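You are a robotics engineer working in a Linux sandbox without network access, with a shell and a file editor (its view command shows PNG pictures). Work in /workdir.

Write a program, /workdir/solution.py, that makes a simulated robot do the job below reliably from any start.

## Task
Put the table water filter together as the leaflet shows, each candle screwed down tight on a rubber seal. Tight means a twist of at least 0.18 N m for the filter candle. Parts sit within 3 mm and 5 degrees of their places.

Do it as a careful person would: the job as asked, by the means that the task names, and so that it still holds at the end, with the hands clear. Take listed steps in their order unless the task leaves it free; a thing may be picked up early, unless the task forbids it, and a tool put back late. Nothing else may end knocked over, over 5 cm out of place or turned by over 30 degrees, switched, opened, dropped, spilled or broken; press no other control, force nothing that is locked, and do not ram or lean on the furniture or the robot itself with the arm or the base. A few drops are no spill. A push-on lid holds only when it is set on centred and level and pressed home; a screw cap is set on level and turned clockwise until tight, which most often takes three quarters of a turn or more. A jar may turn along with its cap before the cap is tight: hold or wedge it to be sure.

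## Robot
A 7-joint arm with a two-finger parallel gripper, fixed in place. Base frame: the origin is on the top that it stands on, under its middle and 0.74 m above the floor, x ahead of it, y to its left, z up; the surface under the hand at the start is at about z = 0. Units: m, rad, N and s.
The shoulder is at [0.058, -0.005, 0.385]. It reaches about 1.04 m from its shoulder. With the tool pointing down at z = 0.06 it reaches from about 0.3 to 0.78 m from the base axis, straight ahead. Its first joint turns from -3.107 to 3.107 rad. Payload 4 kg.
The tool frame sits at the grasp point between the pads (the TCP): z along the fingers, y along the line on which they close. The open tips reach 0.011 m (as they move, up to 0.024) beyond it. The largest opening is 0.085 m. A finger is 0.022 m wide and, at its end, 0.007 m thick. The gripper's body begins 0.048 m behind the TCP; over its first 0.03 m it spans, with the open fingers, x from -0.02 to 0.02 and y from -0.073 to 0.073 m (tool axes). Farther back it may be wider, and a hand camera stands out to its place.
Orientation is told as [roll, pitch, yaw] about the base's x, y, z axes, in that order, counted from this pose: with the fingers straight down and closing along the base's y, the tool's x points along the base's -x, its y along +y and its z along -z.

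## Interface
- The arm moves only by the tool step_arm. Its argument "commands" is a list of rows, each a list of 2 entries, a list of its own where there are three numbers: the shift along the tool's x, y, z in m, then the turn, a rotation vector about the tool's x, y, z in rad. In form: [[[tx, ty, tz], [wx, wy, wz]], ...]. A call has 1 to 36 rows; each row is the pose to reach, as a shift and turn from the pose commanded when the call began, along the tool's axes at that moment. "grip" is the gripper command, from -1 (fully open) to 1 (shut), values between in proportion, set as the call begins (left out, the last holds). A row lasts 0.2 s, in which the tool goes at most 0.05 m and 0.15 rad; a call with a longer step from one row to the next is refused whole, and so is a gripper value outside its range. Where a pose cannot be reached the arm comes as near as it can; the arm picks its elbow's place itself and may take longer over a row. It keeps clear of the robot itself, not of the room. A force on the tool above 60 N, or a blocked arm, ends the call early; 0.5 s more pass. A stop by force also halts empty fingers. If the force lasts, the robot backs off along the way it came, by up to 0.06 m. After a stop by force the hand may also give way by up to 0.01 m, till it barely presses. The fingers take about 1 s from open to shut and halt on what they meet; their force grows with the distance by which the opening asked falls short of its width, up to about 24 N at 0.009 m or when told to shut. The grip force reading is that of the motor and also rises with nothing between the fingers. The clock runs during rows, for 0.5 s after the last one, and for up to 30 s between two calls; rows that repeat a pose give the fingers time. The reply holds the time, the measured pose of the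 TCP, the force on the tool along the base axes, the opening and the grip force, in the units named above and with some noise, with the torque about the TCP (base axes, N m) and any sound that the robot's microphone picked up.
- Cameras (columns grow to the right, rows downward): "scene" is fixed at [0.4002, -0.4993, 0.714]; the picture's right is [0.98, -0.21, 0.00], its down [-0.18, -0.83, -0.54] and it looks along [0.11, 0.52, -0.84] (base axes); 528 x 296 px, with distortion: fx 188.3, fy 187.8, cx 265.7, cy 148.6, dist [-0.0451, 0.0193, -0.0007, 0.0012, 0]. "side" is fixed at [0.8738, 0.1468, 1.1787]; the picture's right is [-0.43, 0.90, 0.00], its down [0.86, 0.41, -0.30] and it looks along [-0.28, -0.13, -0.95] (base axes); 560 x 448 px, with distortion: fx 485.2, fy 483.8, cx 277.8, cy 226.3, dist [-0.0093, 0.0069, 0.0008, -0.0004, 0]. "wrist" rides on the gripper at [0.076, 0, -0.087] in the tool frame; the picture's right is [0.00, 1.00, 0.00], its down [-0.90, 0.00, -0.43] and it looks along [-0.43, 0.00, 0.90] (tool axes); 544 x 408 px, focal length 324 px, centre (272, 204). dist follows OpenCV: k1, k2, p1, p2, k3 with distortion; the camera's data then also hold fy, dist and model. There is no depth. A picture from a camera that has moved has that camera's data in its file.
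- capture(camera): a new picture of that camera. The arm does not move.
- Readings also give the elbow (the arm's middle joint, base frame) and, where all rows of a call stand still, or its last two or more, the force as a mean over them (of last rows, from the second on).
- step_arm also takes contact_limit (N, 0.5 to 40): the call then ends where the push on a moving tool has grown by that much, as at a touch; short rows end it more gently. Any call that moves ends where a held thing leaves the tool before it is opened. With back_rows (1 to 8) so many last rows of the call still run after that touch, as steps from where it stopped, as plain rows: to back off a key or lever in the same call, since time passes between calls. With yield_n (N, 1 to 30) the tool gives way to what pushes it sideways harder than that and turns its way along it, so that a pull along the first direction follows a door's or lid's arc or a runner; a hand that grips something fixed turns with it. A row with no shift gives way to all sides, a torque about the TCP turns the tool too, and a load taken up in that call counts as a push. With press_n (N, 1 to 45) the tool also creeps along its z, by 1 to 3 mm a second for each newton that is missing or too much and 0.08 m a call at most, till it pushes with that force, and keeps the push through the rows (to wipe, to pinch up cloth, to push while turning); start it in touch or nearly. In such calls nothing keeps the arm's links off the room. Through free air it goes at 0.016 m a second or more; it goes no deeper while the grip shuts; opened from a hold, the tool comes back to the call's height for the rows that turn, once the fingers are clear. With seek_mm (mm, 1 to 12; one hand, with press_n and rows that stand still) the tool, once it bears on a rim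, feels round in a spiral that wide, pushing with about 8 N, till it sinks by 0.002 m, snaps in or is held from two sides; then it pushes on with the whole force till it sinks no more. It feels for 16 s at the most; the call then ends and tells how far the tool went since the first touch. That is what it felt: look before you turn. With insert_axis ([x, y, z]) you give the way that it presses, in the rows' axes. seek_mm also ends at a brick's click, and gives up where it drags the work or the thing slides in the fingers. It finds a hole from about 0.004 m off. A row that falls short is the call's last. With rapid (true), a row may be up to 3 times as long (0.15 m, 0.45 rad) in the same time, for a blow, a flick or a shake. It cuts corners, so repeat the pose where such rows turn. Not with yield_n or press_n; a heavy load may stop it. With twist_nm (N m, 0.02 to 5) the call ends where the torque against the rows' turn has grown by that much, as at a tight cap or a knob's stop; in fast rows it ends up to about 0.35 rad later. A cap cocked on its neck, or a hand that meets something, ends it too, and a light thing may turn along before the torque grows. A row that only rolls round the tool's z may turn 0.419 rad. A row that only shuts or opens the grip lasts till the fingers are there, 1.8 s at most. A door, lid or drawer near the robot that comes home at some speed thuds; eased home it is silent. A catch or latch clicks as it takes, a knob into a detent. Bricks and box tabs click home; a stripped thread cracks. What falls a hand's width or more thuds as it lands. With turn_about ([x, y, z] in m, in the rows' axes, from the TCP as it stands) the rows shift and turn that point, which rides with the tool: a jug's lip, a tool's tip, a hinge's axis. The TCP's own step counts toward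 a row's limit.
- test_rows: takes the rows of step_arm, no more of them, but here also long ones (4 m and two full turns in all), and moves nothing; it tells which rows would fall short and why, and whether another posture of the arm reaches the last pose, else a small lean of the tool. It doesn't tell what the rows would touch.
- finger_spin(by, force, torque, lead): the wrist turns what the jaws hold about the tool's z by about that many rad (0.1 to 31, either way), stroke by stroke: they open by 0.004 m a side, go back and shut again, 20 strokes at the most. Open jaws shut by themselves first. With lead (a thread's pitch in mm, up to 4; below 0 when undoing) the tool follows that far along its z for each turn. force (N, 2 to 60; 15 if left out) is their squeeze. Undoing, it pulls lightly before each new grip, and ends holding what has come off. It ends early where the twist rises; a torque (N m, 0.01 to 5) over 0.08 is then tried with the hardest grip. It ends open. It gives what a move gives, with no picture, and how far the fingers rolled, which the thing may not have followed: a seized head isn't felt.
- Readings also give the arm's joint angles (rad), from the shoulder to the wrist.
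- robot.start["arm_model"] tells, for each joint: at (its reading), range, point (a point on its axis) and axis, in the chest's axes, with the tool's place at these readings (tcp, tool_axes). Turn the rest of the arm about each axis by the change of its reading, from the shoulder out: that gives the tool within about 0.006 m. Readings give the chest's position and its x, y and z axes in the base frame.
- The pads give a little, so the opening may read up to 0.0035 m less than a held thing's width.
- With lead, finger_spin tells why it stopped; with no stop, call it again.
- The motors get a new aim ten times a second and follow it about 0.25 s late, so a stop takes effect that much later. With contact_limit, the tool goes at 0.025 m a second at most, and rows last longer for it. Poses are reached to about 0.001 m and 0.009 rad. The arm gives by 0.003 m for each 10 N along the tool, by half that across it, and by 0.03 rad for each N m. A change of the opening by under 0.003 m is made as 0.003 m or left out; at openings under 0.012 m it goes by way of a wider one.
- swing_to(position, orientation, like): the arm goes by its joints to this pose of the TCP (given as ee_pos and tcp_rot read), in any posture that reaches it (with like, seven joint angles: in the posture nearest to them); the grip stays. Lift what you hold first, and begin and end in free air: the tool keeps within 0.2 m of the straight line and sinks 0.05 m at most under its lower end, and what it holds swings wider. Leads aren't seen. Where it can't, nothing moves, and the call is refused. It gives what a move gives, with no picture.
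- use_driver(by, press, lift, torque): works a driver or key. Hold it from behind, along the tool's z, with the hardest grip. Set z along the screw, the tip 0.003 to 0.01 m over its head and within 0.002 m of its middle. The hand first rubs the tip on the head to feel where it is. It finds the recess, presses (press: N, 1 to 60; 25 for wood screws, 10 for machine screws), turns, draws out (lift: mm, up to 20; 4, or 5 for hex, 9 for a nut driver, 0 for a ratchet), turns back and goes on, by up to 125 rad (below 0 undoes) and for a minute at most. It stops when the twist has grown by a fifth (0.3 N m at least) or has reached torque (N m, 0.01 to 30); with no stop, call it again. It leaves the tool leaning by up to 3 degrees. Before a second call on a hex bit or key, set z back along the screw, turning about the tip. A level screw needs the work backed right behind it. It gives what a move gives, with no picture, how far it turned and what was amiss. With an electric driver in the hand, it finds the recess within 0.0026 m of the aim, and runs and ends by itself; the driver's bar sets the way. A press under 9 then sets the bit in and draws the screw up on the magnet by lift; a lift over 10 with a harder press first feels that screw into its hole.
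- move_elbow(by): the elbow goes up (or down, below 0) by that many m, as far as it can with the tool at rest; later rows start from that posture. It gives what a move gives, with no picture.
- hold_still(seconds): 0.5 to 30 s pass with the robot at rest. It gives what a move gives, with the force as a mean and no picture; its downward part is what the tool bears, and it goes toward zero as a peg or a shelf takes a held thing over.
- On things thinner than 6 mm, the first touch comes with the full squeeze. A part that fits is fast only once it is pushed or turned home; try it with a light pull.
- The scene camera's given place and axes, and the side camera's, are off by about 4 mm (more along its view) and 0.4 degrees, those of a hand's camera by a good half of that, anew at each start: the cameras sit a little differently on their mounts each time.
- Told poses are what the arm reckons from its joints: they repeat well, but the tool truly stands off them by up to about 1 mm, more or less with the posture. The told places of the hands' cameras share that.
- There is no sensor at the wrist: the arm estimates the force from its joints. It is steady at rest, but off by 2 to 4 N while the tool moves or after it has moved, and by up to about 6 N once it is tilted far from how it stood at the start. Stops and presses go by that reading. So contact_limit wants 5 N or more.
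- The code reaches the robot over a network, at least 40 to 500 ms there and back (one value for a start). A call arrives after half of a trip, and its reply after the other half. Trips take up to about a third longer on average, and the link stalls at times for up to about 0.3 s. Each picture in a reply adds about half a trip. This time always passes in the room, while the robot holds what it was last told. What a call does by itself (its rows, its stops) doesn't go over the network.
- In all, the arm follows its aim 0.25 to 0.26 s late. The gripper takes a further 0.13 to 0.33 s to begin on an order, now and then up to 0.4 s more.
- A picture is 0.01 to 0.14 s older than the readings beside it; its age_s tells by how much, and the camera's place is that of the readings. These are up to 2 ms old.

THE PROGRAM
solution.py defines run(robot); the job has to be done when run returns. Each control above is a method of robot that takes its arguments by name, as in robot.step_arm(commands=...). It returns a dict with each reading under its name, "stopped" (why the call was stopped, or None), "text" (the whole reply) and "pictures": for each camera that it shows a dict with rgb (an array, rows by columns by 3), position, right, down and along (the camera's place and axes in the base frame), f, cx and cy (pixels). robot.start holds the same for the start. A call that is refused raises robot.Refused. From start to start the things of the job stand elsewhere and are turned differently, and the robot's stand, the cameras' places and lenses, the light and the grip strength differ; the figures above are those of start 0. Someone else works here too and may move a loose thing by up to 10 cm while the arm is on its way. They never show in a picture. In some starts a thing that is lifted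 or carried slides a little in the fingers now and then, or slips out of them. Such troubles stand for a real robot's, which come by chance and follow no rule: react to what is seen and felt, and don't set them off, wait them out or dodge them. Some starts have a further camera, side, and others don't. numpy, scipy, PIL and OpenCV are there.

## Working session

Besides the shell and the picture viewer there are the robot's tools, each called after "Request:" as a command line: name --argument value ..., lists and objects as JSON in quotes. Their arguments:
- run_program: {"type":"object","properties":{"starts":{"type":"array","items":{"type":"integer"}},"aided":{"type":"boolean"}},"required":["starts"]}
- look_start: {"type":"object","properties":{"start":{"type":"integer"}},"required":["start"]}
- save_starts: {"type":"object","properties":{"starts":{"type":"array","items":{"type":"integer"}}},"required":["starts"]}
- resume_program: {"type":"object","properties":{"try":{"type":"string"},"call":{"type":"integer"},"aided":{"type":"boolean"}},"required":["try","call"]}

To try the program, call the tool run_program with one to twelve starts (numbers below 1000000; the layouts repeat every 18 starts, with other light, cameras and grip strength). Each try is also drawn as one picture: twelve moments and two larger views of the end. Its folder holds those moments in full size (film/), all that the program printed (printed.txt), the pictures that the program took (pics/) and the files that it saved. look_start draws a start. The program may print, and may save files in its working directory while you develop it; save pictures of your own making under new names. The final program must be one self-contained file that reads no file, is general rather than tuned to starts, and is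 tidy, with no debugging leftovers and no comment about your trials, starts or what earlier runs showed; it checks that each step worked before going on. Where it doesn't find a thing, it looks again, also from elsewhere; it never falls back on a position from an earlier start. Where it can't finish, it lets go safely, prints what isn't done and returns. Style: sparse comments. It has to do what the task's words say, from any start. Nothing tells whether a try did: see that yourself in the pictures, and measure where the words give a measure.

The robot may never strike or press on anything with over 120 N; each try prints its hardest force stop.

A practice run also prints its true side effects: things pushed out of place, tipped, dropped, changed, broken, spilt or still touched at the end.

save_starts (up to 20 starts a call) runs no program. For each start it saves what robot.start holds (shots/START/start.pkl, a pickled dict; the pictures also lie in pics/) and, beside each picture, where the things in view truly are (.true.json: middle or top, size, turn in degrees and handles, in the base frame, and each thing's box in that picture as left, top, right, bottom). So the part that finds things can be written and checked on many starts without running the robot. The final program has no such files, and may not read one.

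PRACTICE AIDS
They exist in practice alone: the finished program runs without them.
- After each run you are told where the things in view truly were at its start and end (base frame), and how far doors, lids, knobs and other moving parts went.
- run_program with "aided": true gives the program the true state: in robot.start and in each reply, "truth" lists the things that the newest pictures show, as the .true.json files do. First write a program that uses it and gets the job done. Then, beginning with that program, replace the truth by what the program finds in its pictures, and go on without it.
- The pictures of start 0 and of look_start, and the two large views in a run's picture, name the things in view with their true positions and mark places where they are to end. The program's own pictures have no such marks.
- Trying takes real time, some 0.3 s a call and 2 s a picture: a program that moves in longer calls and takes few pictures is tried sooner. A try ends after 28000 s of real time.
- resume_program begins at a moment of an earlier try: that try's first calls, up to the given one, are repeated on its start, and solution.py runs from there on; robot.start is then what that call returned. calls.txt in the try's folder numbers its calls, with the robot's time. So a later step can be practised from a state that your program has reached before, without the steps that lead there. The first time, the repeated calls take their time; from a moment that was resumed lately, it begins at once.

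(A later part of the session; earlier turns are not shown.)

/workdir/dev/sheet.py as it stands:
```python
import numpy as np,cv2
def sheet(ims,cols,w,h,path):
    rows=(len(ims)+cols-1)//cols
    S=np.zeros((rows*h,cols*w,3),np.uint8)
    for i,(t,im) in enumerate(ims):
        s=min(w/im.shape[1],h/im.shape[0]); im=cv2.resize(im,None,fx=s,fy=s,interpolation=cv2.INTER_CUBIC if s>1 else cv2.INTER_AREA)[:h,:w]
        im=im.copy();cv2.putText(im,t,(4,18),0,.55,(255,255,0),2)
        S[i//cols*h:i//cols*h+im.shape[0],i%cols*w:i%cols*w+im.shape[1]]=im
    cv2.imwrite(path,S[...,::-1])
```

```bash
cd /workdir; cat src/d_job.py
```

```text
# ---------------------------------------------------------------- the job

# Places of the hand's camera over the table: x, y, z, heading and tilt in degrees.
OVERVIEW = [(0.30, 0.30, 0.60, 70, -10), (0.62, 0.25, 0.62, 30, 0), (0.68, -0.18, 0.62, -20, 0),
            (0.36, -0.28, 0.62, -60, -6), (0.42, 0.0, 0.60, 0, -15)]
CLOSER = [(0.17, 0.40, 0.50, 90, -18), (0.45, 0.45, 0.52, 45, -5), (0.55, 0.08, 0.52, 0, -15),
          (0.85, 0.0, 0.52, 0, 10), (0.58, -0.36, 0.55, -40, -5), (0.20, -0.38, 0.52, -85, -15)]
# Looks at the studs that tell how the camera sits: wrist angle, height, shift along the tool's x and y.
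CALIBRATION = [(2.1, 0.245, -0.02, 0.03), (0.7, 0.33, 0.02, -0.05), (-0.7, 0.245, -0.02, -0.03), (-2.1, 0.28, 0.0, 0.04)]
# Height of a part's foot where it can first touch on the way down, and where it has to get to.
LANDING = {'seal': (0.120, 0.1165), 'candle': (0.120, 0.1165), 'drum': (0.107, 0.1025),
           'strainer': (0.222, 0.2065), 'lid': (0.225, 0.2205)}
STROKE = 6.0
ATTEMPTS = 6


class Job:
    def __init__(self, robot):
        self.arm = Arm(robot)
        self.eye = Eye(self.arm)
        self.planner = Planner(self.arm)
        self.crock = self.leaflet = self.held = self.table = None
        self.loose, self.fitted = [], []

    # -------- what is where

    def blocks(self, *skip):
        things = self.loose + [self.leaflet]
        if self.crock and self.crock not in skip:
            things += [self.crock] + [t.carried_by(self.crock.p, self.crock.R) for t in self.fitted]
        return STAND + [b for t in things if t and t not in skip for b in t.blocks()]

    def lying_about(self, kind):
        return [t for t in self.loose if t.kind == kind]

    def due(self, kind):
        return COUNT[kind] - sum(t.kind == kind for t in self.fitted + [self.held] if t)

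    def note(self, view, kind, floors=(0.0,)):
        """Brings the list of loose things of a kind up to date with a picture."""
        known = self.lying_about(kind)
        taken = [t.carried_by(self.crock.p, self.crock.R) for t in self.fitted if t.kind == kind]
        found = [t for floor in floors for t in view.find(kind, floor, [k for k in known if abs(k.floor - floor) < 0.002])
                 if all(length(t.middle - other.middle) > 0.012 for other in taken)]
        unseen = [t for t in known if all(length(t.middle - f.middle) > 0.03 for f in found)]
        unseen.sort(key=lambda t: view.shows(t, self.blocks(t)))
        self.loose = [t for t in self.loose if t.kind != kind] + (found + unseen)[:self.due(kind)]
        return found

    def note_all(self, view, but=None):
        view.ignore(self.leaflet)
        for kind in SEAT:
            if kind != but and self.due(kind):
                self.note(view, kind)

    def note_crock(self, view):
        """Finds the crock, by the uppermost part on it; tells whether that is in the picture."""
        top = self.fitted[-1].kind if self.fitted else None
        if top in ('drum', 'strainer', 'lid'):
            hint = self.fitted[-1].carried_by(self.crock.p, self.crock.R)
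            found = next((Thing('crock', t.p * [1, 1, 0], self.crock.R) for t in view.find(top, SEAT[top], [hint])), None)
        else:
            found = view.find_crock(self.crock, sum(t.kind == 'candle' for t in self.fitted))
        self.crock = found or self.crock
        return bool(found)

    def views(self, viewpoints):
        for x, y, z, pan, tilt in viewpoints:
            R = about('z', np.radians(pan + 180)) @ DOWN @ about('y', np.radians(tilt) + CAMERA_PITCH)
            try:
                self.travel(np.array([x, y, z]) - R @ CAMERA, R, None if self.held else WIDEST)
            except Setback:
                continue
            yield self.eye.look(self.held)

    def survey(self):
        arm = self.arm
        arm.line(np.r_[arm.p[:2], max(arm.p[2], 0.44)], opening=WIDEST)
        views = list(self.views(OVERVIEW if arm.q[0] > 0 else OVERVIEW[-2::-1] + OVERVIEW[-1:]))
        self.eye.balance(views)
        self.leaflet = find_leaflet(views)
        for view in views:
            self.note_all(view)
            self.note_crock(view)
        for view in self.views(CLOSER if not self.complete() else []):
            views.append(view)
            self.leaflet = self.leaflet or find_leaflet(views)
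            self.note_all(view)
            self.note_crock(view)
            if self.complete():
                break
        if not self.crock:
            raise Setback('the crock is not to be seen')
        self.table = Delaunay([t.middle[:2] for t in self.loose + [self.crock]] + [[0.05, 0.1], [0.05, -0.1]])

    def complete(self):
        return self.crock and self.leaflet and all(len(self.lying_about(k)) == self.due(k) for k in SEAT)

    def search(self, kind):
        """Looks for a missing part: on and beside the crock, then all over the table."""
        self.over_crock()
        floors = (0.0, DECK) if kind in ('seal', 'candle') else (0.0, SEAT[kind])
        self.note(self.eye.look(), kind, floors)
        near = sorted(OVERVIEW + CLOSER, key=lambda v: length(self.arm.p[:2] - v[:2]))
        for view in self.views([] if self.lying_about(kind) else near):
            self.note_all(view)
            if self.lying_about(kind):
                break
        if not self.lying_about(kind):
            raise Setback(f'no {kind} is to be seen')

    def looking_down(self, target, wrist, height, x=0.0, y=0.0):
        R = about('z', heading(target - self.arm.model.shoulder) + np.pi + wrist) @ DOWN
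        return np.r_[target[:2], height] + R @ [x, y, 0], R

    def over_crock(self):
        """Looks at the crock from above, and for the crock where it has gone."""
        height = 0.2 + max([0.12] + [t.p[2] + HEIGHT[t.kind] for t in self.fitted])
        for _ in range(2):
            self.travel(*self.looking_down(self.crock.p, 0.0, height), opening=None if self.held else WIDEST)
            if self.note_crock(self.eye.look(self.held)):
                return
            if not any(self.note_crock(view) for view in self.views(OVERVIEW[::-1] + CLOSER)):
                break
        raise Setback('the crock is not to be seen')

    def calibrate(self):
        views = []
        for look in CALIBRATION if self.arm.q[6] > 0 else CALIBRATION[::-1]:
            self.travel(*self.looking_down(self.crock.p, *look), opening=WIDEST)
            views.append(self.eye.look())
            if not self.note_crock(views[-1]):
                self.over_crock()
                raise Setback('the crock has moved')
        self.crock = self.eye.calibrate(views, self.crock)

    # -------- moving

    def balls(self):
        balls = hand_balls(self.arm.width)
        return np.vstack([balls, self.held.balls()]) if self.held else balls

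    def moved(self, done):
        if self.held and ('left the tool' in self.arm.stopped or abs(self.arm.width - GRIP[self.held.kind][2]) > 0.012):
            self.check_hold()
        if not done:
            raise Setback(self.arm.stopped)

    def travel(self, p, R, opening=None):
        if opening and abs(opening - self.arm.opening) > 0.002:
            self.arm.grip(opening)
        *vias, goal = self.planner.route(p, R, self.balls(), self.blocks())
        for q in vias:
            self.moved(self.arm.swing(q))
        self.moved(self.arm.swing(goal, (p, R)))

    def rise(self, way=HOVER * UP):
        """Goes up from a thing; the first stretch is straight up."""
        goal = self.arm.p + way
        shares = np.array([0.06, 0.14, 0.3, 0.53, 0.77, 1.0])[:, None]
        points = self.arm.p + shares * way * np.where(shares < 0.1, UP, 1)
        done = self.arm.follow(points, np.tile(self.arm.R, (len(points), 1, 1)))
        self.moved(done or not self.held and self.arm.line(goal))

    def get_clear(self):
        lowest = (self.arm.p + self.balls()[:, :3] @ self.arm.R.T)[:, 2].min()
        over_crock = self.crock and length((self.arm.p - self.crock.p)[:2]) < 0.16
        missing = (0.27 if over_crock else HOVER) - lowest
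        if missing > 0.01:
            self.arm.line(self.arm.p + way_up(self.arm.R[None], 'seal')[0] * missing / HOVER)

    # -------- picking up and putting down

    def check_hold(self):
        """Sees how the thing lies in the hand by now; returns the picture."""
        kind = self.held.kind
        view = self.eye.look(self.held)
        gripped = abs(self.arm.width - GRIP[kind][2]) < (0.002 if kind in ('seal', 'drum') else 0.005)
        held = view.in_hand(self.held) if gripped else None
        if held is None:
            if gripped:
                raise Setback(f'the {kind} lies oddly in the hand')
            self.held = None
            self.arm.grip(GRIP[kind][0])
            self.get_clear()
            self.note_all(self.eye.look())
            raise Setback(f'the {kind} is not in the hand')
        print('in hand', kind, view.support, np.round((held.middle - self.held.middle) * 1e3, 1), np.round(np.degrees(rotvec(held.R @ self.held.R.T)), 1))
        self.held = held
        return view

    def best_grasp(self, kind):
        if not self.lying_about(kind):
            self.search(kind)
        return min((self.planner.grasp(t, self.blocks(t, self.crock if t.floor else None)) for t in self.lying_about(kind)),
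                   key=lambda g: g.cost)

    def follow_thing(self, grasp, view):
        """Moves a grasp along with its thing; tells whether that is still about where it was."""
        old = grasp.thing
        found = [t for t in self.note(view, old.kind, (old.floor,)) if t in self.loose and t.upright == old.upright]
        if not found:
            self.loose = [t for t in self.loose if t is not old]
            return False
        new = min(found, key=lambda t: length(t.middle - old.middle))
        p, R = grasp.pose()
        grasp.thing = new
        if new.upright:
            grasp.p, grasp.R = (p - old.p) @ new.R, new.R.T @ R
        return length(new.middle - old.middle) < 0.008 and new.R[:, 2] @ old.R[:, 2] > 0.985

    def pick(self, grasp):
        """Takes a thing up; tells whether it was still there."""
        arm, kind = self.arm, grasp.thing.kind
        p, R = grasp.pose()
        self.travel(p + grasp.away, R, grasp.opening)
        view = self.eye.look()
        self.note_all(view, but=kind)
        if not self.follow_thing(grasp, view):
            return False
        p, R = grasp.pose()
        near = (0.055 if kind == 'candle' and not grasp.thing.upright else 0.04) / HOVER
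        self.moved(arm.line(p + near * grasp.away, R))
        if not self.follow_thing(grasp, self.eye.look()):
            self.moved(arm.line(p + grasp.away))
            self.note(self.eye.look(), kind, (grasp.thing.floor,))
            return False
        p, R = grasp.pose()
        if arm.touch(p, R) and length(arm.p - p) > 0.003:
            self.rise(grasp.away)
            raise Setback(f'the fingers met something by the {kind}')
        view = self.eye.look()
        thing, support = view.settle(grasp.thing, 0.003)
        print('bottom', kind, support, np.round((thing.middle - grasp.thing.middle) * 1e3, 1))
        if support < 0.4 or length(thing.middle - grasp.thing.middle) > 0.004:
            self.rise(grasp.away)
            self.note(self.eye.look(), kind, (grasp.thing.floor,))
            return False
        arm.grip(GRIP[kind][1])
        self.loose.remove(grasp.thing)
        self.held = centred(grasp.thing.seen_from(arm.p, arm.R))
        if abs(arm.width - GRIP[kind][2]) > 0.004:
            self.held = None
            arm.grip(grasp.opening)
            self.rise(grasp.away)
            self.note(self.eye.look(), kind, (grasp.thing.floor,))
            raise Setback(f'the {kind} was not gripped')
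        self.rise(grasp.away)
        self.check_hold()
        return True

    def tool_for(self, place):
        """The tool pose that brings the held thing to a place, with as little roll as may be."""
        R = place.R @ self.held.R.T
        return place.p - R @ self.held.p, R

    def let_go(self, way):
        self.arm.grip(GRIP[self.held.kind][0])
        self.held = None
        self.rise(way)

    def set_down(self, upright=True, keep_clear=()):
        arm, kind = self.arm, self.held.kind
        place = self.planner.spot(self.held, self.table, self.blocks() + list(keep_clear), self.crock.p, upright)
        p, R = self.tool_for(place)
        away = way_up(R[None], kind)[0]
        self.travel(p + away, R)
        try:
            self.check_hold()
        except Setback:
            if not self.held:
                raise
        p, R = self.tool_for(place)
        self.moved(arm.line(p + away * 0.02 / HOVER, R))
        arm.touch(p - 0.005 * UP, force=6)
        self.let_go(away)
        self.loose.append(place)
        self.note(self.eye.look(), kind)

    def make_room(self, thing):
        """Moves the part aside that keeps the hand from a thing."""
        for other in sorted(self.loose, key=lambda t: length(t.middle - thing.middle)):
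            if other is not thing and np.isfinite(self.planner.grasp(thing, self.blocks(thing, other)).cost):
                grasp = self.planner.grasp(other, self.blocks(other))
                if np.isfinite(grasp.cost):
                    if self.pick(grasp):
                        self.set_down(grasp.then != 'lay', other.blocks() + [block(thing.middle, 0.12, 0.05)])
                    return
        raise Setback(f'the hand cannot get at the {thing.kind}')

    def fetch(self, kind):
        """Gets a part into the hand, upright and in a grip that it can be fitted with."""
        for _ in range(10):
            grasp = self.best_grasp(kind)
            if not np.isfinite(grasp.cost):
                self.make_room(grasp.thing)
            elif self.pick(grasp):
                if grasp.then == 'mount':
                    return
                self.set_down(grasp.then == 'stand')
        raise Setback(f'the {kind} could not be taken up')

    # -------- fitting

    def seat(self, kind, height):
        """Where the next part of a kind belongs."""
        index = sum(t.kind == kind for t in self.fitted)
        return np.r_[self.crock.place(STUDS[index] if COUNT[kind] > 1 else np.zeros(3))[:2], height]

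    def land(self):
        """Brings the held part over its seat and lowers it till it sits there."""
        arm, kind = self.arm, self.held.kind
        first, home = LANDING[kind]
        frames = self.crock.R @ about('z', np.array([-np.pi / 2, np.pi / 2]) if kind == 'strainer' else YAWS)
        places = np.tile(self.seat(kind, first), (len(frames), 1))
        cost = self.planner.putting(self.held, places, frames, self.blocks(self.crock), HOVER * UP)
        if not np.isfinite(cost.min()):
            raise Setback(f'the {kind} cannot be brought to its seat in this grip')
        frame = frames[np.argmin(cost)]

        def over(gap):
            return self.tool_for(Thing(kind, self.seat(kind, first + gap), frame))

        self.travel(*over(0.11 if kind in ('candle', 'drum') else 0.07))
        for gap in (0.03, 0.008):
            view = self.check_hold()
            before = self.crock
            if COUNT[kind] > 1 and gap > 0.01 and not self.note_crock(view):
                self.over_crock()
                raise Setback('the crock has moved')
            if length(self.crock.p - before.p) > 0.005:
                self.moved(arm.line(*over(arm.p[2] - over(0)[0][2])))
            self.moved(arm.line(*over(gap)))
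        p, R = over(0)
        arm.touch(p + (home - first - 0.006) * UP, force=8 if kind == 'candle' else 6)
        foot = first + arm.p[2] - p[2]
        print('landed', kind, foot)
        if foot > home:
            self.rise()
            raise Setback(f'the {kind} stopped {1000 * (foot - home):.0f} mm short of its seat')

    def confirm(self, kind):
        """Checks in a picture that the part sits in its place, and counts it as fitted."""
        view, seat = self.eye.look(), Thing(kind, self.seat(kind, SEAT[kind]))
        found, support = view.settle(seat, 0.003)
        print('confirm', kind, support, found.p - seat.p)
        if support < 0.4 or length(found.p - seat.p) > 0.003:
            raise Setback(f'the {kind} does not sit in its place')
        self.fitted.append(seat.seen_from(self.crock.p, self.crock.R))
        before = self.crock
        self.note_crock(view)
        if COUNT[kind] == 1:
            self.crock = Thing('crock', (self.crock.p + before.p) / 2, before.R)

    def fit_seal(self):
        arm = self.arm
        self.land()
        self.let_go(0.07 * UP)
        R = about('z', heading(arm.R[:, 1]) - np.pi / 2) @ DOWN
        view = self.eye.look()
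        self.note_crock(view)
        seat = self.seat('seal', 0.108)
        if not any(length((t.p - seat)[:2]) < 0.006 for t in view.find('seal', 0.11)):
            raise Setback('the seal has come off its stud')
        bottom = seat + tip_reach(0.018) * UP
        arm.line(bottom + 0.05 * UP, R, opening=0.018, rest=4)
        arm.line(bottom + 0.02 * UP, R)
        arm.touch(bottom - 0.009 * UP, force=30)
        short = arm.p[2] - bottom[2]
        arm.line(bottom + 0.03 * UP) or arm.line(bottom + 0.03 * UP)
        arm.line(bottom + 0.1 * UP, opening=0.06, rest=2)
        if short > 0.0015:
            raise Setback('the seal is not pushed home')
        self.confirm('seal')

    def screw_down(self):
        """Turns the candle on its stud, stroke by stroke, till it is tight; returns the angle."""
        arm, turned, room = self.arm, 0.0, STROKE / 2 + self.arm.q[6]
        for _ in range(30):
            if room < 0.2:
                arm.grip(0.058)
                room -= arm.roll(-STROKE / 2, 0.15)
                room -= arm.roll(room - STROKE, 0.15)
                arm.grip(0.0)
            brisk = turned < 17.6
            angle = min(room, min(17.8 - turned, STROKE / 2) if brisk else 1.7)
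            rolled = arm.roll(angle, 0.15 if brisk else 0.05, PITCH * angle / (2 * np.pi), twist_nm=0.28 if brisk else 0.2)
            turned, room = turned + rolled, room - rolled
            if arm.stopped and self.tighten():
                return turned
            if turned > 28:
                break
        return None

    def tighten(self):
        """Goes on in small steps; one reading of the twist is too noisy to go by."""
        felt = [0.0] * 3
        while len(felt) < 7 or len(felt) < 13 and np.mean(felt[-2:]) > 0.12:
            self.arm.step([[[0, 0, 0], [0, 0, 0.035]]] * 2)
            felt.append(self.arm.twist)
            if np.mean(felt[-2:]) > 0.35 or np.mean(felt[-4:]) > 0.24:
                return True
        return False

    def fit_candle(self):
        self.land()
        turned = self.screw_down()
        print('turned', turned)
        if turned is None:
            self.rise()
            raise Setback('the candle does not take the thread')
        self.let_go(HOVER * UP)
        self.confirm('candle')

    def fit_on_top(self):
        kind = self.held.kind
        self.land()
        self.let_go(HOVER * UP)
        self.confirm(kind)

    def fit(self, kind):
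        if not self.held:
            self.fetch(kind)
        {'seal': self.fit_seal, 'candle': self.fit_candle}.get(kind, self.fit_on_top)()

    def insist(self, step, *args):
        for attempt in range(ATTEMPTS):
            try:
                if self.held and attempt % 2 == 0:
                    self.set_down(self.held.carried_by(self.arm.p, self.arm.R).upright)
                    self.over_crock()
                return step(*args)
            except (Setback, self.arm.robot.Refused) as setback:
                print(f'Setback: {setback}')
                self.get_clear()
        raise Setback('too many setbacks')

    def assemble(self):
        self.insist(self.survey)
        self.insist(self.calibrate)
        for kind in SEAT:
            for _ in range(COUNT[kind]):
                self.insist(self.fit, kind)

    def withdraw(self):
        if self.held:
            try:
                self.set_down(self.held.carried_by(self.arm.p, self.arm.R).upright)
            except (Setback, self.arm.robot.Refused):
                self.arm.touch(self.arm.p * [1, 1, 0], force=6)
                self.held = None
                self.arm.grip(WIDEST)
        self.get_clear()


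def run(robot):
    job = Job(robot)
    try:
        job.assemble()
        print('The filter is put together.')
    except Setback as setback:
        left = [f'{kind} ({COUNT[kind] - sum(t.kind == kind for t in job.fitted)})' for kind in SEAT
                if sum(t.kind == kind for t in job.fitted) < COUNT[kind]]
        print(f'Stopped: {setback}. Not fitted: {", ".join(left)}.')
    job.withdraw()
```

```bash
cd /workdir; cat src/c_plan.py; cat dev/build.py
```

```text
# ---------------------------------------------------------------- planning

YAWS = np.radians(np.arange(-180, 180, 15))
FLIP = np.radians(45)

# Opening before the grip, opening asked for, width when held, height of the finger tips over the foot.
GRIP = {'seal': (0.046, 0.0275, 0.030, 0.0023), 'candle': (0.066, 0.0, 0.0455, 0.053),
        'drum': (0.030, 0.0, 0.003, 0.092), 'strainer': (0.040, 0.0, 0.016, 0.0066),
        'lid': (0.050, 0.0, 0.025, 0.018)}


@dataclass
class Grasp:
    """A tool pose in the frame of a thing, the way up from it, and what follows: mount, stand or lay."""
    thing: Thing
    p: np.ndarray
    R: np.ndarray
    away: np.ndarray
    opening: float
    then: str
    cost: float

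    def pose(self):
        return self.thing.place(self.p), self.thing.R @ self.R


def way_up(R, kind):
    """From a grip to the pose over it: between the fingers, and for a small thing partly along the tool."""
    way = unit(UP - R[:, 2, 1:2] * R[:, :, 1])
    if kind in ('seal', 'candle'):
        way = way - R[:, :, 2]
    return way * HOVER / way[:, 2:]


def upright_grips(thing, azimuth):
    kind = thing.kind
    _, _, width, low = GRIP[kind]
    steepest = {'seal': 45, 'candle': 45, 'drum': 20, 'strainer': 45, 'lid': 50}[kind]
    leans = np.radians([a for a in (0, 10, -10, 20, -20, 30, -30, 38, -38, 45, 50) if abs(a) <= steepest])
    yaw, lean, side = combinations(azimuth + YAWS, leans, [-DRUM_WALL, DRUM_WALL] if kind == 'drum' else [0.0])
    R = about('z', yaw) @ DOWN @ about('y', lean)
    tip, corner = tip_reach(width) * R[:, :, 2], -0.011 * np.sign(lean)[:, None] * R[:, :, 0]
    p = thing.p + side[:, None] * R[:, :, 1] - tip - np.abs(lean)[:, None] * corner
    if kind == 'candle':
        low = low - 0.02 * np.abs(lean)
    p[:, 2] = thing.p[2] + low - tip[:, 2] - corner[:, 2]
    direct = np.abs(lean) < (0.01 if kind == 'candle' else 0.36)
    return p, R, np.full(len(p), GRIP[kind][0]), np.where(direct, 'mount', 'stand'), 3 * np.abs(lean) + 2.0 * ~direct


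def lying_grips(thing, pitches=(45, 38, 52, 25, 12, 0, -12, -25, -35, -45), rolls=(0, 12, -12, 20, -20, 28, -28), sides=(0, 1)):
    """Grips across a lying candle. One that points well towards its foot can stand it up."""
    pitch, roll, side = combinations(np.radians(pitches), np.radians(rolls), np.pi * np.array(sides))
    frame = about('z', heading(-thing.R[:, 2]) + np.pi) @ DOWN @ about('x', roll)
    R = frame @ about('y', pitch) @ about('z', side)
    opening = np.where(np.abs(roll) > 0.3, 0.055, GRIP['candle'][0])
    depth = tip_reach(0.046) * np.cos(pitch) + 0.011 * np.abs(np.sin(pitch))
    lift = np.maximum(0.002, depth - (0.0205 - (opening / 2 + 0.004) * np.abs(np.sin(roll))) / np.cos(roll))
    p = thing.middle - lift[:, None] * frame[:, :, 2]
    stands = pitch > 0.6
    cost = np.where(stands, 2 + 3 * np.abs(pitch - FLIP), 5 + np.abs(pitch)) + 3 * np.abs(roll)
    return p, R, opening, np.where(stands, 'stand', 'lay'), np.where(depth - lift > 0.006, cost, np.inf)


def centred(held):
    """A thing in the tool's frame as the closing fingers leave it."""
    if held.kind == 'drum':
        return Thing('drum', np.r_[held.p[0], np.sign(held.p[1]) * DRUM_WALL, held.p[2]], held.R)
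    axis = unit(held.R[:, 2] * [1, 0, 1])
    p = held.middle * [1, 0, 1] - axis * HEIGHT[held.kind] / 2
    x = UP if held.kind == 'candle' and abs(axis[2]) < 0.95 else held.R[:, 0]
    x = unit(x - (x @ axis) * axis)
    return Thing(held.kind, p, np.c_[x, np.cross(axis, x), axis])


class Planner:
    def __init__(self, arm):
        self.arm, self.model = arm, arm.model

    def rate(self, p, R, away, balls, blocks):
        """Cost of coming to each pose from over it: infinite where the arm would hit or fall short."""
        cost = np.zeros(len(p))
        for share in (0.0, 1.0, 0.2, 0.5):
            left = np.flatnonzero(np.isfinite(cost))
            if not len(left):
                break
            q, slack = self.model.solve(p[left] + share * away[left], R[left])
            clear = self.model.clearance(q, balls, blocks)
            worry = 1.5 * np.maximum(0, 1 - clear / 0.02) ** 2 + np.maximum(0, 1 - slack / 0.25) ** 2
            if share == 1.0:
                worry += 0.1 * np.abs(q - self.arm.q).max(1) + 0.1 * q[:, 6] ** 2
            cost[left] += np.where((slack > 0) & (clear > 0.002), worry, np.inf)
        return cost

    def grasp(self, thing, blocks, grips=None):
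        azimuth = heading(thing.p - self.model.shoulder)
        p, R, opening, then, cost = grips or (upright_grips(thing, azimuth) if thing.upright else lying_grips(thing))
        away = way_up(R, thing.kind)
        for wide in np.unique(opening):
            these = opening == wide
            cost[these] += self.rate(p[these], R[these], away[these], hand_balls(wide), blocks)
        i = np.argmin(cost)
        return Grasp(thing, (p[i] - thing.p) @ thing.R, thing.R.T @ R[i], away[i], opening[i], then[i], cost[i])

    def putting(self, held, places, frames, blocks, away=None):
        """Costs of putting the held thing into each of the given poses."""
        R = frames @ held.R.T
        p = places - R @ held.p
        away = way_up(R, held.kind) if away is None else np.tile(away, (len(p), 1))
        return self.rate(p, R, away, hand_balls(GRIP[held.kind][0]), blocks)

    def spot(self, held, table, blocks, goal, upright):
        """A free place on the table where the held thing can be put down and gripped better."""
        x, y = combinations(np.arange(0.0, 0.8, 0.04), np.arange(-0.6, 0.6, 0.04))
        spots = np.c_[x, y, np.zeros(len(x))]
        room = distance(spots, blocks) - (RADIUS[held.kind] if upright else 0.05)
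        usable = (table.find_simplex(spots[:, :2]) >= 0) & (room > 0.015)
        usable &= np.abs(length(spots[:, :2] - self.model.shoulder[:2]) - 0.5) < 0.19
        spots, room = spots[usable], room[usable]
        worry = length(spots - goal) + length(spots[:, :2] - self.arm.p[:2]) + 20 * np.maximum(0, 0.07 - room)
        for batch in np.array_split(np.argsort(worry), len(spots) // 20 + 1):
            i, yaw = combinations(batch, YAWS)
            frames = about('z', yaw) if upright else lying(yaw)
            places = spots[i] + (0 if upright else RADIUS['candle'] * UP - HEIGHT['candle'] / 2 * frames[:, :, 2])
            cost = worry[i] + self.putting(held, places, frames, blocks)
            for k in np.argsort(cost)[:np.isfinite(cost).sum()][:80]:
                thing = Thing(held.kind, places[k], frames[k])
                after = self.grasp(thing, blocks, None if upright else lying_grips(thing, [45], [0], [0]))
                if after.cost < 3.5 and after.then == ('mount' if upright else 'stand'):
                    return thing
        raise Setback(f'no free place to put the {held.kind} down')

    def route(self, p, R, balls, blocks):
        """Postures to pass through on a clear way to a pose, as low as may be."""
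        model = self.model
        goal, slack = model.solve(p[None], R[None])
        if slack[0] < -0.07:
            raise Setback('a pose is out of reach')
        ends = np.array([self.arm.q, goal[0]])
        blocks = blocks + [block((0, 0), 2, 0.1)]
        wanted = min(0.03, model.clearance(ends, balls, blocks).min() - 0.004)
        tips, frames = model.forward(ends)[:2]
        options = [[]]
        for level in (0.24, 0.31, 0.38, 0.45):
            raised = np.c_[tips[:, :2], np.maximum(tips[:, 2], level)]
            wrist = raised - WRIST * frames[:, :, 2] - model.shoulder
            raised += wrist * (np.clip(length(wrist), 0.3, 0.69) / length(wrist) - 1)[:, None]
            vias, slack = model.solve(raised, frames)
            first, last = ([q] if ok else [] for q, ok in zip(vias, (tips[:, 2] < level - 0.02) & (slack > -0.07)))
            options += [first, last, first + last]
        middle = np.r_[np.clip(ends[:, 0].mean(), -0.6, 0.6), 0.25, 0, 1.55, 0, 1.34, ends[:, 6].mean()]
        best = -np.inf, None
        for vias in options + [first + [middle] + last]:
            stops = [ends[0], *vias, ends[1]]
            path = np.vstack([np.linspace(a, b, 50) for a, b in zip(stops, stops[1:])])
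            clear = model.clearance(path, balls, blocks).min()
            if clear >= wanted:
                return stops[1:]
            best = max(best, (clear, stops[1:]), key=lambda option: option[0])
        if best[0] < 0.004:
            raise Setback('no clear way for the arm')
        return best[1]
import sys,os
R='/workdir/'
parts=['src/a_base.py','src/b_vision.py','src/c_plan.py','src/d_job.py']
extra=sys.argv[1:]
if 'aid' in extra: parts.remove('src/b_vision.py')
s=''.join(open(R+p).read() for p in parts)+''.join(open(R+'dev/%s.py'%e).read() for e in extra)
compile(s,'solution.py','exec'); open(R+'solution.py','w').write(s); print(len(s.split('\n')),'lines')
```

```bash
cd /workdir; cat src/b_vision.py
```

```text
# ---------------------------------------------------------------- seeing

def rings(*profile):
    return np.vstack([circle(r, z, 64) for r, z in profile])


def sheet(across, up):
    """Points on the leaflet's page; it spans -1 to 1 across and 0 to 1 up."""
    across, up = combinations(across, up)
    return np.c_[0.21 * across, -0.096 + 0.153 * up, 0.265 * up]


@dataclass
class Outline:
    """The edge of the hull of some points; a colour is stronger inside it (sign 1) or outside."""
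    colour: str
    points: np.ndarray
    sign: int = 1
    through: np.ndarray = None
    behind: np.ndarray = None


CANDLE_FOOT = rings((0.0235, 0), (0.0235, 0.016))
CANDLE_BODY = rings((0.0232, 0.016), *[(0.0232 * np.cos(a), 0.0715 + 0.018 * np.sin(a)) for a in np.linspace(0, 1.5, 8)])
DRUM_MOUTH = rings((0.080, 0.1223))
SEAL_HOLE = rings((0.0075, 0.0015)), rings((0.0075, 0.0078))
STRAINER_WELL = rings((0.0737, 0.004)), rings((0.0745, 0.0205))
OUTLINES = {
    'seal': [Outline('red', rings((0.016, 0.001), (0.016, 0.0078))),
             Outline('red', SEAL_HOLE[0], -1, SEAL_HOLE[1]), Outline('red', SEAL_HOLE[1], -1, SEAL_HOLE[0])],
    'candle': [Outline('cream', CANDLE_BODY), Outline('blue', CANDLE_FOOT, behind=CANDLE_BODY)],
    'candle from below': [Outline('cream', CANDLE_BODY, behind=CANDLE_FOOT), Outline('blue', CANDLE_FOOT)],
    'crock': [Outline('light', rings((0.089, 0.093), (0.089, 0.100)))],
    'drum': [Outline('light', rings((0.0832, 0.1223))), Outline('light', DRUM_MOUTH, -1),
             Outline('black', rings((0.0833, 0.014)), -1, behind=rings((0.0832, 0.1223))),
             Outline('black', rings((0.080, 0.014)), 1, DRUM_MOUTH)],
    'strainer': [Outline('green', rings((0.087, 0.018), (0.087, 0.0217), (0.0775, 0.0015))),
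                 Outline('green', STRAINER_WELL[0], -1, STRAINER_WELL[1]),
                 Outline('green', STRAINER_WELL[1], -1, STRAINER_WELL[0])],
    'lid': [Outline('blue', rings((0.087, 0.0055), (0.087, 0.011), (0.0125, 0.034)))],
    'leaflet': [Outline('cream', sheet((-1, 1), (0, 1)))]}
HOLES = [Outline('light', rings((0.0034, 0)) + stud, -1) for stud in STUDS]
LEAST_STEP = {'red': 0.2, 'blue': 0.08, 'green': 0.2, 'cream': 0.12, 'light': 0.06, 'black': 0.12}

# The level circle that a thing is first spotted by: colour, height, radius, width of the band, least contrast.
CUES = {'seal': ('red', 0.006, 0.016, 0.007, 0.3), 'candle': ('pale', 0.068, 0.024, 0.016, 0.12),
        'lying candle': ('pale', 0.023, 0.026, 0.02, 0.1), 'crock': ('white', 0.1, 0.089, 0.014, 0.12),
        'drum': ('white', 0.122, 0.0835, 0.004, 0.05), 'strainer': ('green', 0.02, 0.087, 0.011, 0.25),
        'lid': ('blue', 0.009, 0.087, 0.014, 0.25)}
# How far a fit may shift and turn a held thing, along and about the tool's axes.
HELD = {'seal': (0.003, 0.0003, 0.0004, 0.003, 0.003, 0), 'candle': (0.003, 0.0003, 0.001, 0.005, 0.02, 0.005),
        'drum': (0.002, 0.0005, 0.0005, 0.01, 0.02, 0.02), 'strainer': (0.003, 0.001, 0.001, 0.02, 0.03, 0),
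        'lid': (0.003, 0.001, 0.001, 0.02, 0.03, 0)}


class View:
    def __init__(self, picture, arm, tint, mount, held=None):
        self.picture, self.tool = picture, (arm.p, arm.R)
        self.f, self.centre = picture['f'], np.array([picture['cx'], picture['cy']]) - 0.5
        self.rgb = cv2.GaussianBlur(picture['rgb'].astype(np.float32), (0, 0), 0.7)
        self.doubt = 0.0005 if mount.any() else 0.002
        self.mount(mount)
        self.balance(tint)
        self.free = np.pad(np.ones(np.array(self.rgb.shape[:2]) - 6, np.float32), 3)
        half, tip = arm.width / 2, tip_reach(arm.width)
        pad = np.vstack([corners((-0.011, 0.011), (half, half + out), [tip - z]) for out, z in ((0.008, 0), (0.015, 0.038))])
        link = np.vstack([corners((-0.013, 0.013), (half + 0.003, half + 0.02), [tip - 0.036]),
                          corners((-0.019, 0.019), (half * 0.7 - 0.002, half / 2 + 0.055), [-0.055])])
        for part in (pad, link, pad * [1, -1, 1], link * [1, -1, 1]):
            self.cover(part @ arm.R.T + arm.p)
        self.past_fingers = self.free.copy()
        if held:
            self.cover(held.carried_by(*self.tool).place(np.vstack([o.points for o in OUTLINES[held.kind]])))

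    def balance(self, tint):
        r, g, b = cv2.split(self.rgb / np.float32(tint))
        level = (r + g + b) / 3 + 10
        warmth = (r - b) / level
        warmth = 4 * np.clip(np.minimum(warmth, 0.45 - warmth), -0.1, 0.18)
        white = np.clip(np.log(level / np.median(level[:len(level) * 3 // 5])), -0.15, 0.5)
        pale = np.clip(white + np.minimum(warmth, 0.45), 0, 0.7)
        page = cv2.morphologyEx(pale * (white > 0.05), cv2.MORPH_CLOSE, np.ones((21, 21)))
        printed = cv2.blur(np.maximum(0, page - pale), (61, 61)) > 0.02
        self.maps = {'red': np.clip((r - g - np.abs(g - b)) / level / 0.8, 0, 1),
                     'blue': np.clip(np.minimum(b - r, 2 * (b - g)) / level / 0.7, 0, 1),
                     'green': np.clip((g - np.maximum(r, b)) / level / 0.5, 0, 1),
                     'light': level / 160, 'black': np.maximum(0, 1 - level / 160), 'cream': warmth, 'white': white,
                     'pale': pale, 'paper': page * printed - 0.2}

    def mount(self, error):
        """Places the camera, given how far it sits off its told place."""
        told = np.array([self.picture[k] for k in ('right', 'down', 'along')]).T
        self.origin, self.axes = self.picture['position'] + told @ error[:3], told @ turn(error[3:])

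    def project(self, points):
        local = (points - self.origin) @ self.axes
        return self.f * local[..., :2] / np.maximum(local[..., 2:], 1e-3) + self.centre, local[..., 2]

    def cover(self, points):
        pixels, depth = self.project(points)
        if (depth > 0.02).sum() > 2:
            hull = cv2.convexHull(np.round(pixels[depth > 0.02]).astype(np.int32))
            cv2.fillConvexPoly(self.free, hull, 0)
            cv2.polylines(self.free, [hull], True, 0, 7)

    def ignore(self, leaflet):
        if leaflet:
            self.cover(leaflet.place(sheet(np.linspace(-1, 1, 9), np.linspace(0, 1, 9))))

    @staticmethod
    def read(image, pixels):
        return map_coordinates(image, [pixels[..., 1], pixels[..., 0]], order=1)

    def sample(self, colour, points):
        pixels = self.project(points)[0]
        return self.read(self.maps[colour], pixels) * self.read(self.free, pixels)

    def spots(self, cue, floor):
        """Places on a level where a cue stands out, the clearest first."""
        colour, height, radius, band, least = CUES[cue]
        cell = band / 4 if cue != 'drum' else band / 2
        span = np.arange(-0.65, 0.65, cell)
        corner = np.r_[self.origin[:2] + span[0], floor + height]
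        plane = self.axes.T @ np.c_[[cell, 0, 0], [0, cell, 0], corner - self.origin]
        warp = np.array([[self.f, 0, self.centre[0]], [0, self.f, self.centre[1]], [0, 0, 1]]) @ plane
        value, seen = (cv2.warpPerspective(image, warp, (len(span),) * 2, flags=cv2.WARP_INVERSE_MAP | cv2.INTER_LINEAR)
                       for image in (self.maps[colour] * self.free, self.free))
        steps = np.arange(len(span))
        ahead = plane[2, 0] * steps + plane[2, 1] * steps[:, None] + plane[2, 2] > 0.02
        n = int((radius + band) / cell)
        off = np.hypot(*np.mgrid[-n:n + 1, -n:n + 1]) * cell - radius
        contrast = 0
        for side in (-1, 1):
            kernel = (np.abs(off - side * band / 2) < band / 2).astype(np.float32)
            total, share = (cv2.filter2D(a * ahead, -1, kernel / kernel.sum(), borderType=0) for a in (value, seen))
            contrast = contrast - side * total / np.maximum(share, 0.01) - (share < 0.3)
        rows, columns = np.nonzero((contrast > least) & (contrast == cv2.dilate(contrast, np.ones((9, 9)))))
        best = np.argsort(-contrast[rows, columns])[:4 * COUNT[cue.split()[-1]]]
        return np.c_[corner[:2] + cell * np.c_[columns, rows][best], np.full(len(best), floor)]

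    def trace(self, thing, outline):
        """Points along an outline where the thing does not hide it, with the outward way in the picture."""
        points = thing.place(outline.points)
        pixels, depth = self.project(points)
        if depth.min() < 0.02:
            return np.zeros((0, 3)), np.zeros((0, 2))
        hull = cv2.convexHull(pixels.astype(np.float32), returnPoints=False)[:, 0]
        hull = np.r_[hull, hull[0]]
        sides = np.diff(pixels[hull], axis=0)
        run = np.r_[0, np.cumsum(length(sides))]
        at = np.linspace(0, run[-1], int(np.clip(run[-1] / 4, 12, 200)) + 1)[1:] - 0.01
        points = np.stack([np.interp(at, run, a) for a in points[hull].T], 1)
        normals = unit(sides[np.searchsorted(run, at) - 1])[:, ::-1] * [1, -1]
        for other, sign in ((outline.through, 1), (outline.behind, -1)):
            if other is not None:
                hull = cv2.convexHull(self.project(thing.place(other))[0].astype(np.float32))
                keep = np.array([sign * cv2.pointPolygonTest(hull, u, True) > (0 if sign > 0 else 2.5)
                                 for u in self.project(points)[0].tolist()], bool)
                points, normals = points[keep], normals[keep]
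        return points, normals

    def edges(self, thing, outline, reach, free):
        """Looks across an outline: its points and normals, the offsets of the edges, and the share in view."""
        points, normals = self.trace(thing, outline)
        pixels, depth = self.project(points)
        seen = self.read(free, pixels) > 0.9
        points, normals, pixels, depth = points[seen], normals[seen], pixels[seen], depth[seen]
        wide = int(np.clip(reach * self.f / depth.mean(), 2, 40)) if seen.any() else 2
        across = np.arange(-wide - 2, wide + 3)
        where = pixels[:, None] + across[:, None] * normals[:, None]

        def fall(colour):
            profile = self.read(self.maps[colour], where)
            return outline.sign * (profile[:, :-2] - profile[:, 2:])

        step = fall(outline.colour) + (np.abs(fall('light')) if outline.colour == 'cream' else 0)
        before, peak, after = step[:, :-2], step[:, 1:-1], step[:, 2:]
        good = (peak >= before) & (peak > after) & (peak > LEAST_STEP[outline.colour])
        good &= self.read(free, where[:, 2:-2]) > 0.9
        best = np.arange(len(points)), np.argmax(good * np.minimum(peak, 1) / (1 + 2 * (across[2:-2] / wide) ** 2), 1)
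        fine = 0.5 * (after - before)[best] / np.maximum((2 * peak - before - after)[best], 1e-6)
        offsets = np.where(good[best], across[2:-2][best[1]] + fine, np.nan)
        return points, normals, offsets, len(seen)

    def outlines(self, thing):
        below = thing.kind == 'candle' and (self.origin - thing.p) @ thing.R[:, 2] < 0.016
        return OUTLINES['candle from below' if below else thing.kind]

    def fit(self, thing, freedom, reach=0.008, outlines=None, in_hand=False):
        """Moves a thing till its outlines lie on edges; also returns how well the picture bears it out."""
        axes, free = (self.tool[1], self.past_fingers) if in_hand else (np.eye(3), self.free)
        moved = np.zeros(6)
        for reach in (reach, reach, reach / 2, 0.002, 0.001):
            shape = outlines or self.outlines(thing)
            *parts, counts = zip(*[self.edges(thing, outline, reach, free) for outline in shape])
            points, normals, offsets = (np.concatenate(a) for a in parts)
            found, offsets = np.isfinite(offsets), np.nan_to_num(offsets)
            if found.sum() < 6:
                return thing, 0.0
            # Each colour may bleed a little over its edges.
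            bleed = np.array([[o.sign * (o.colour == c) for c in LEAST_STEP] for o in shape])
            bleed = np.repeat(bleed, [len(a) for a in parts[0]], 0)
            local = (points - self.origin) @ self.axes
            zoom = self.f / local[:, 2]
            pull = zoom[:, None] * np.c_[normals, -(normals * local[:, :2]).sum(1) / local[:, 2]] @ self.axes.T
            J = np.c_[np.c_[pull @ axes, np.cross(points - thing.middle, pull) @ axes] * freedom, 0.4 * bleed]
            step, prior = np.zeros(J.shape[1]), np.r_[moved, np.zeros(len(LEAST_STEP))]
            for _ in range(5):
                weights = found / (1 + ((offsets - J @ step) / np.maximum(0.5, reach / 3 * zoom)) ** 2)
                weighted = J.T * weights * min(2, 60 / found.sum())
                step = np.linalg.solve(weighted @ J + np.eye(len(step)), weighted @ offsets - prior)
            moved += step[:6]
            shift, spin = (step[:6] * freedom).reshape(2, 3) @ axes.T
            thing = Thing(thing.kind, thing.middle + shift + turn(spin) @ (thing.p - thing.middle), turn(spin) @ thing.R)
        close = found & (np.abs(offsets - J @ step) < 0.7 + 0.0006 * zoom)
        support = ((close @ np.abs(bleed) + 2) / (np.abs(bleed).sum(0) + 2)).min()
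        return thing, support * (1 if in_hand else min(1, 0.4 + len(points) / sum(counts)))

    def settle(self, guess, reach=0.008):
        """Fits a thing that rests on a level; the camera's height is in some doubt."""
        turns = guess.kind == 'leaflet' or not guess.upright
        thing, support = self.fit(guess, np.array([0.02, 0.02, self.doubt, 0, 0, 0.3 * turns]), reach)
        rise = abs(thing.p[2] - guess.p[2])
        return Thing(guess.kind, np.r_[thing.p[:2], guess.p[2]], thing.R), support * (rise < 0.003 + 3 * self.doubt)

    def along_bar(self, strainer):
        frames = strainer.R @ about('z', np.radians(np.arange(-90, 90)))
        reaches = np.r_[-0.066:-0.015:0.006, 0.018:0.067:0.006]
        points = strainer.place([0, 0, 0.005]) + reaches[:, None] * frames[:, None, :, 0]
        green = self.read(self.maps['green'], self.project(points)[0]).mean(1)
        return Thing('strainer', strainer.p, frames[np.argmax(sum(np.roll(green, k) for k in range(-2, 3)))])

    def lying_at(self, spot):
        """The lying candle near a spot that best matches a blue foot and a pale body."""
        yaw, along, across = combinations(np.radians(np.arange(0, 360, 8)), np.arange(-0.075, -0.025, 0.005), (-0.006, 0, 0.006))
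        frames = lying(yaw)
        feet = spot + RADIUS['candle'] * UP + along[:, None] * frames[:, :, 2] + across[:, None] * frames[:, :, 1]

        def mean(colour, *ranges):
            return self.sample(colour, feet[:, None] + corners(*ranges) @ frames.mT).mean(1)

        top = [-0.016], (-0.014, 0, 0.014)
        score = mean('blue', *top, (0.004, 0.012)) - mean('blue', *top, [0.022]) + 2 * mean('pale', *top, (0.025, 0.05, 0.072))
        score -= mean('pale', [0], (-0.029, 0.029), (0.025, 0.05, 0.072))
        return Thing('candle', feet[np.argmax(score)], frames[np.argmax(score)])

    def find(self, kind, floor=0.0, hints=()):
        """The things of a kind that rest on a level, the surest first; less is asked of one that is expected."""
        guesses = [Thing(kind, p) for p in self.spots(kind, floor)]
        if kind == 'candle':
            guesses += [self.lying_at(p) for p in self.spots('lying candle', floor)]
        fits = [self.settle(t, 0.008 if t.upright else 0.012) for t in guesses]
        for hint, reach in [(t, reach) for t in hints for reach in (0.003, 0.008)]:
            thing, support = self.settle(hint, reach)
            fits.append((thing, support + 0.15 * (length(thing.middle - hint.middle) < 0.008)))
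        found = []
        for thing, support in sorted(fits, key=lambda fit: -fit[1]):
            ray = unit(thing.middle - self.origin)
            if support > 0.7 and all(length(np.cross(t.middle - self.origin, ray)) > 1.2 * RADIUS[kind] for t in found):
                found.append(self.along_bar(thing) if kind == 'strainer' else thing)
                found[-1].support = support
        return found

    def find_crock(self, known, capped=0):
        """The crock by its flange, then by the holes in its open studs; None where it is not to be seen."""
        guesses = [known] * bool(known) + [Thing('crock', p, known.R if known else np.eye(3)) for p in self.spots('crock', 0)]
        for crock, support in sorted(map(self.settle, guesses), key=lambda fit: -fit[1]):
            self.support = support
            if support < (0.45 if capped else 0.6):
                break
            if capped == 3:
                if self.sample('pale', crock.place(STUDS + 0.06 * UP)).max() > 0.4:
                    return crock
                continue
            frames = crock.R @ about('z', np.radians(np.arange(-60, 60, 1.5)))
            points = crock.p + (STUDS[capped:, None] + rings((0.001, 0), (0.005, 0))[::8]) @ frames.mT[:, None]
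            light = self.sample('light', points)
            depth = (1 - light[..., :8].mean(-1) / np.maximum(np.median(light[..., 8:], -1), 0.8)) * (light.min(-1) > 0)
            depth *= np.median(light[..., 8:], -1) > 0.8
            best = np.argmax(depth.sum(1))
            self.depth = depth[best]
            if depth[best].max() > 0.15:
                holes = [hole for hole, clear in zip(HOLES[capped:], depth[best] > 0.1) if clear]
                return self.fit(Thing('crock', crock.p, frames[best]), np.array([0.001, 0.001, 0, 0, 0, 0.05]), 0.002, holes)[0]

    def shows(self, thing, blocks):
        """Whether nothing keeps a thing out of this picture."""
        ray = thing.middle + np.linspace(0.05, 1, 40)[:, None] * (self.origin - thing.middle)
        return self.read(self.free, self.project(thing.middle[None])[0])[0] > 0.9 and distance(ray, blocks).min() > 0

    def in_hand(self, held):
        """How a thing lies between the fingers, in the tool's frame; None where it is not about there."""
        fits = [self.fit(held.carried_by(*self.tool), np.array(HELD[held.kind]), reach, in_hand=True) for reach in (0.002, 0.01)]
        thing, support = fits[int(fits[1][1] > fits[0][1] + 0.05)]
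        self.support = support
        if support > 0.45:
            return (self.along_bar(thing) if held.kind == 'strainer' else thing).seen_from(*self.tool)


def find_leaflet(views):
    def paper(points):
        return sum(view.sample('paper', points) for view in views)

    x, y = combinations(np.arange(-0.4, 1.1, 0.025), np.arange(-0.9, 0.9, 0.025))
    places = np.c_[x, y, np.zeros(len(x))]
    places = places[np.argsort(-paper(places + 0.14 * UP))[:500], None, None]
    frames = about('z', np.radians(np.arange(0, 360, 7.5)))
    inside = sheet(np.linspace(-0.9, 0.9, 6), (0.08, 0.35, 0.65, 0.92))
    outside = np.vstack([sheet((-1.12, 1.12), (0.1, 0.37, 0.63, 0.9)), sheet(np.linspace(-0.9, 0.9, 6), (-0.09, 1.09))])
    score = paper(places + inside @ frames.mT).mean(-1) - np.maximum(0, paper(places + outside @ frames.mT)).mean(-1)
    best = np.unravel_index(np.argsort(-score, axis=None)[:10], score.shape)
    fits = [view.settle(Thing('leaflet', places[i, 0, 0], frames[k]), 0.025) for i, k in zip(*best) for view in views]
    leaflet, support = max(fits, key=lambda fit: fit[1])
    leaflet.support = support
    return leaflet if support > 0.65 else None


class Eye:
    """The hand's camera, with its colour cast and the error of its mount."""

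    def __init__(self, arm):
        self.arm, self.tint, self.mount = arm, np.ones(3), np.zeros(6)

    def look(self, held=None):
        picture = self.arm.robot.capture(camera='wrist')['pictures']['wrist']
        return View(picture, self.arm, self.tint, self.mount, held)

    def balance(self, views):
        """Takes the colour cast from the grey table."""
        table, colours = corners(np.arange(0.25, 0.7, 0.01), np.arange(-0.25, 0.35, 0.01), [0]), []
        for view in views:
            pixels = view.project(table)[0]
            columns, rows = pixels[view.read(view.free, pixels) > 0.9].astype(int).T
            colours.append(view.rgb[rows, columns] + 1)
        colours = np.vstack(colours)
        self.tint = np.median(colours / colours[:, 1:2], 0)
        for view in views:
            view.balance(self.tint)

    def calibrate(self, views, crock):
        """Finds the mount's error from several looks at the studs; returns the crock as it truly stands."""
        sightings = []
        for view in views:
            seen = view.find_crock(crock)
            for stud, hole in zip(STUDS, HOLES if seen else []):
                there, support = view.fit(seen, np.array([0.01, 0.01, 0, 0, 0, 0]), 0.002, [hole])
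                if support > 0.8:
                    sightings.append((view, stud, view.project(there.place(stud))[0]))
        if len(sightings) < 8:
            raise Setback('the studs are not clear in the pictures')
        spread = np.r_[[0.002] * 3, [0.005] * 3]

        def placed(v):
            return Thing('crock', crock.p + [*v[:2], 0], about('z', v[2]) @ crock.R)

        def misfit(v):
            for view in views:
                view.mount(v[3:])
            errors = [view.project(placed(v).place(stud))[0] - pixel for view, stud, pixel in sightings]
            return np.r_[np.ravel(errors), 0.3 * v[3:] / spread]

        result = least_squares(misfit, np.r_[0, 0, 0, self.mount], loss='soft_l1', f_scale=0.5, x_scale=0.001)
        self.result = result
        if np.median(np.abs(result.fun)) > 1:
            raise Setback('the looks at the studs do not agree')
        self.mount, crock = result.x[3:], placed(result.x)
        frames = crock.R @ about('z', np.radians([0, 120, 240]))
        tap = crock.p + corners((0.105, 0.115, 0.125), [0], (0.03, 0.045)) @ frames.mT
        return Thing('crock', crock.p, frames[np.argmax(sum(view.sample('blue', tap).mean(1) for view in views))])
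```

```bash
cd /workdir; cat dev/log.py; cat dev/data.py; cat dev/ed.py; python3 dev/build.py log
```

```text
# ---- dev: logging
import pickle, time, sys, traceback
_F=open('log.txt','w',buffering=1); _print=print
def print(*a):
    _print(*a,file=_F)
    if str(a[0]).startswith(('Setback','Stopped','The filter')): _print(*a)
SHOTS=[]; _T0=time.time(); _JOB=[None]
def _who(skip=('step','follow','line','read','_who','wrap_','moved','run_through','touch','settle','call','<genexpr>','<listcomp>')):
    f=sys._getframe(2); out=[]
    while f and len(out)<3:
        if f.f_code.co_name not in skip: out.append(f.f_code.co_name)
        f=f.f_back
    return '<'.join(out)
class Spy:
    def __init__(s,r): s.r=r; s.start=r.start; s.Refused=r.Refused; s.last=r.start; s.n=0
    def call(s,name,**k):
        s.n+=1; L=s.last=getattr(s.r,name)(**k)
        extra=' | '.join(l for l in L['text'].split('\n') if l.split(':')[0] not in ('time','ee_pos','tcp_rot','wrist_force','torque','width','gripper_force','joint angles','elbow','chest position','chest axes','mean force','joints allow a turn about the tool\'s z of'))
        print(f"{s.n:3d} t{L['time']:.0f}/{time.time()-_T0:.0f} {_who()} n{len(k.get('commands',[]))} p{L['ee_pos']} q{np.round(L['joint angles'],2).tolist()} F{L['wrist_force']} Tz{L['torque'][2]} w{L['width']} g{L['gripper_force']} {extra[:200]}".replace(', ',' '))
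        return L
    def step_arm(s,**k): return s.call('step_arm',**k)
    def swing_to(s,**k): return s.call('swing_to',**k)
    def hold_still(s,**k): return s.call('hold_still',**k)
    def capture(s,**k):
        s.n+=1; r=s.r.capture(**k); j=_JOB[0]; pic=dict(r['pictures'][k['camera']])
        tt=lambda t:None if t is None else (t.kind,t.p,t.R)
        pic['rgb']=cv2.imencode('.png',pic['rgb'])[1]
        SHOTS.append(dict(n=s.n,who=_who(),pic=pic,p=j.arm.p,R=j.arm.R,width=j.arm.width,held=tt(j.held),fitted=[tt(t) for t in j.fitted],crock=tt(j.crock),leaflet=tt(j.leaflet),loose=[tt(t) for t in j.loose],mount=getattr(j.eye,'mount',None),truth=r.get('truth')))
        print(f'{s.n:3d} picture {len(SHOTS)-1} {_who()}')
        return r
_init=Job.__init__
def _init2(s,r): _init(s,r); _JOB[0]=s
Job.__init__=_init2
_run=run
def run(robot):
    try: (globals().get('dev_run') or _run)(Spy(robot))
    except Exception: traceback.print_exc(file=sys.stdout)
    finally: pickle.dump(SHOTS,open('shots.pkl','wb'))
import pickle,cv2,glob,sys,numpy as np
sys.path.insert(0,'/workdir/dev')
from sheet import sheet
def load(run):
    d=glob.glob('/workdir/runs/'+run+'*/shots.pkl'); assert len(d)==1,d
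    S=pickle.load(open(d[0],'rb'))
    for s in S: s['pic']['rgb']=cv2.imdecode(s['pic']['rgb'],1)
    return S
if __name__=='__main__':
    S=load(sys.argv[1]); idx=eval(sys.argv[2]); cols=int(sys.argv[3]) if len(sys.argv)>3 else 5; w=min(544,1900//cols)
    sheet([(f"{i} {S[i]['who'].split('<')[1]}",S[i]['pic']['rgb']) for i in idx if i<len(S)],cols,w,w*3//4,'/tmp/a.png')
def sub(path,old,new,n=1):
    p='/workdir/src/'+path; s=open(p).read()
    assert s.count(old)>=1,('missing',old[:60]); assert n!=1 or s.count(old)==1,('many',old[:60])
    open(p,'w').write(s.replace(old,new))
def cut(path,a,b,new):
    p='/workdir/src/'+path; s=open(p).read(); assert s.count(a)==1,('start',a,s.count(a)); i=s.index(a); j=s.index(b,i+1) if b else len(s)
    open(p,'w').write(s[:i]+new+s[j:])
1327 lines
```

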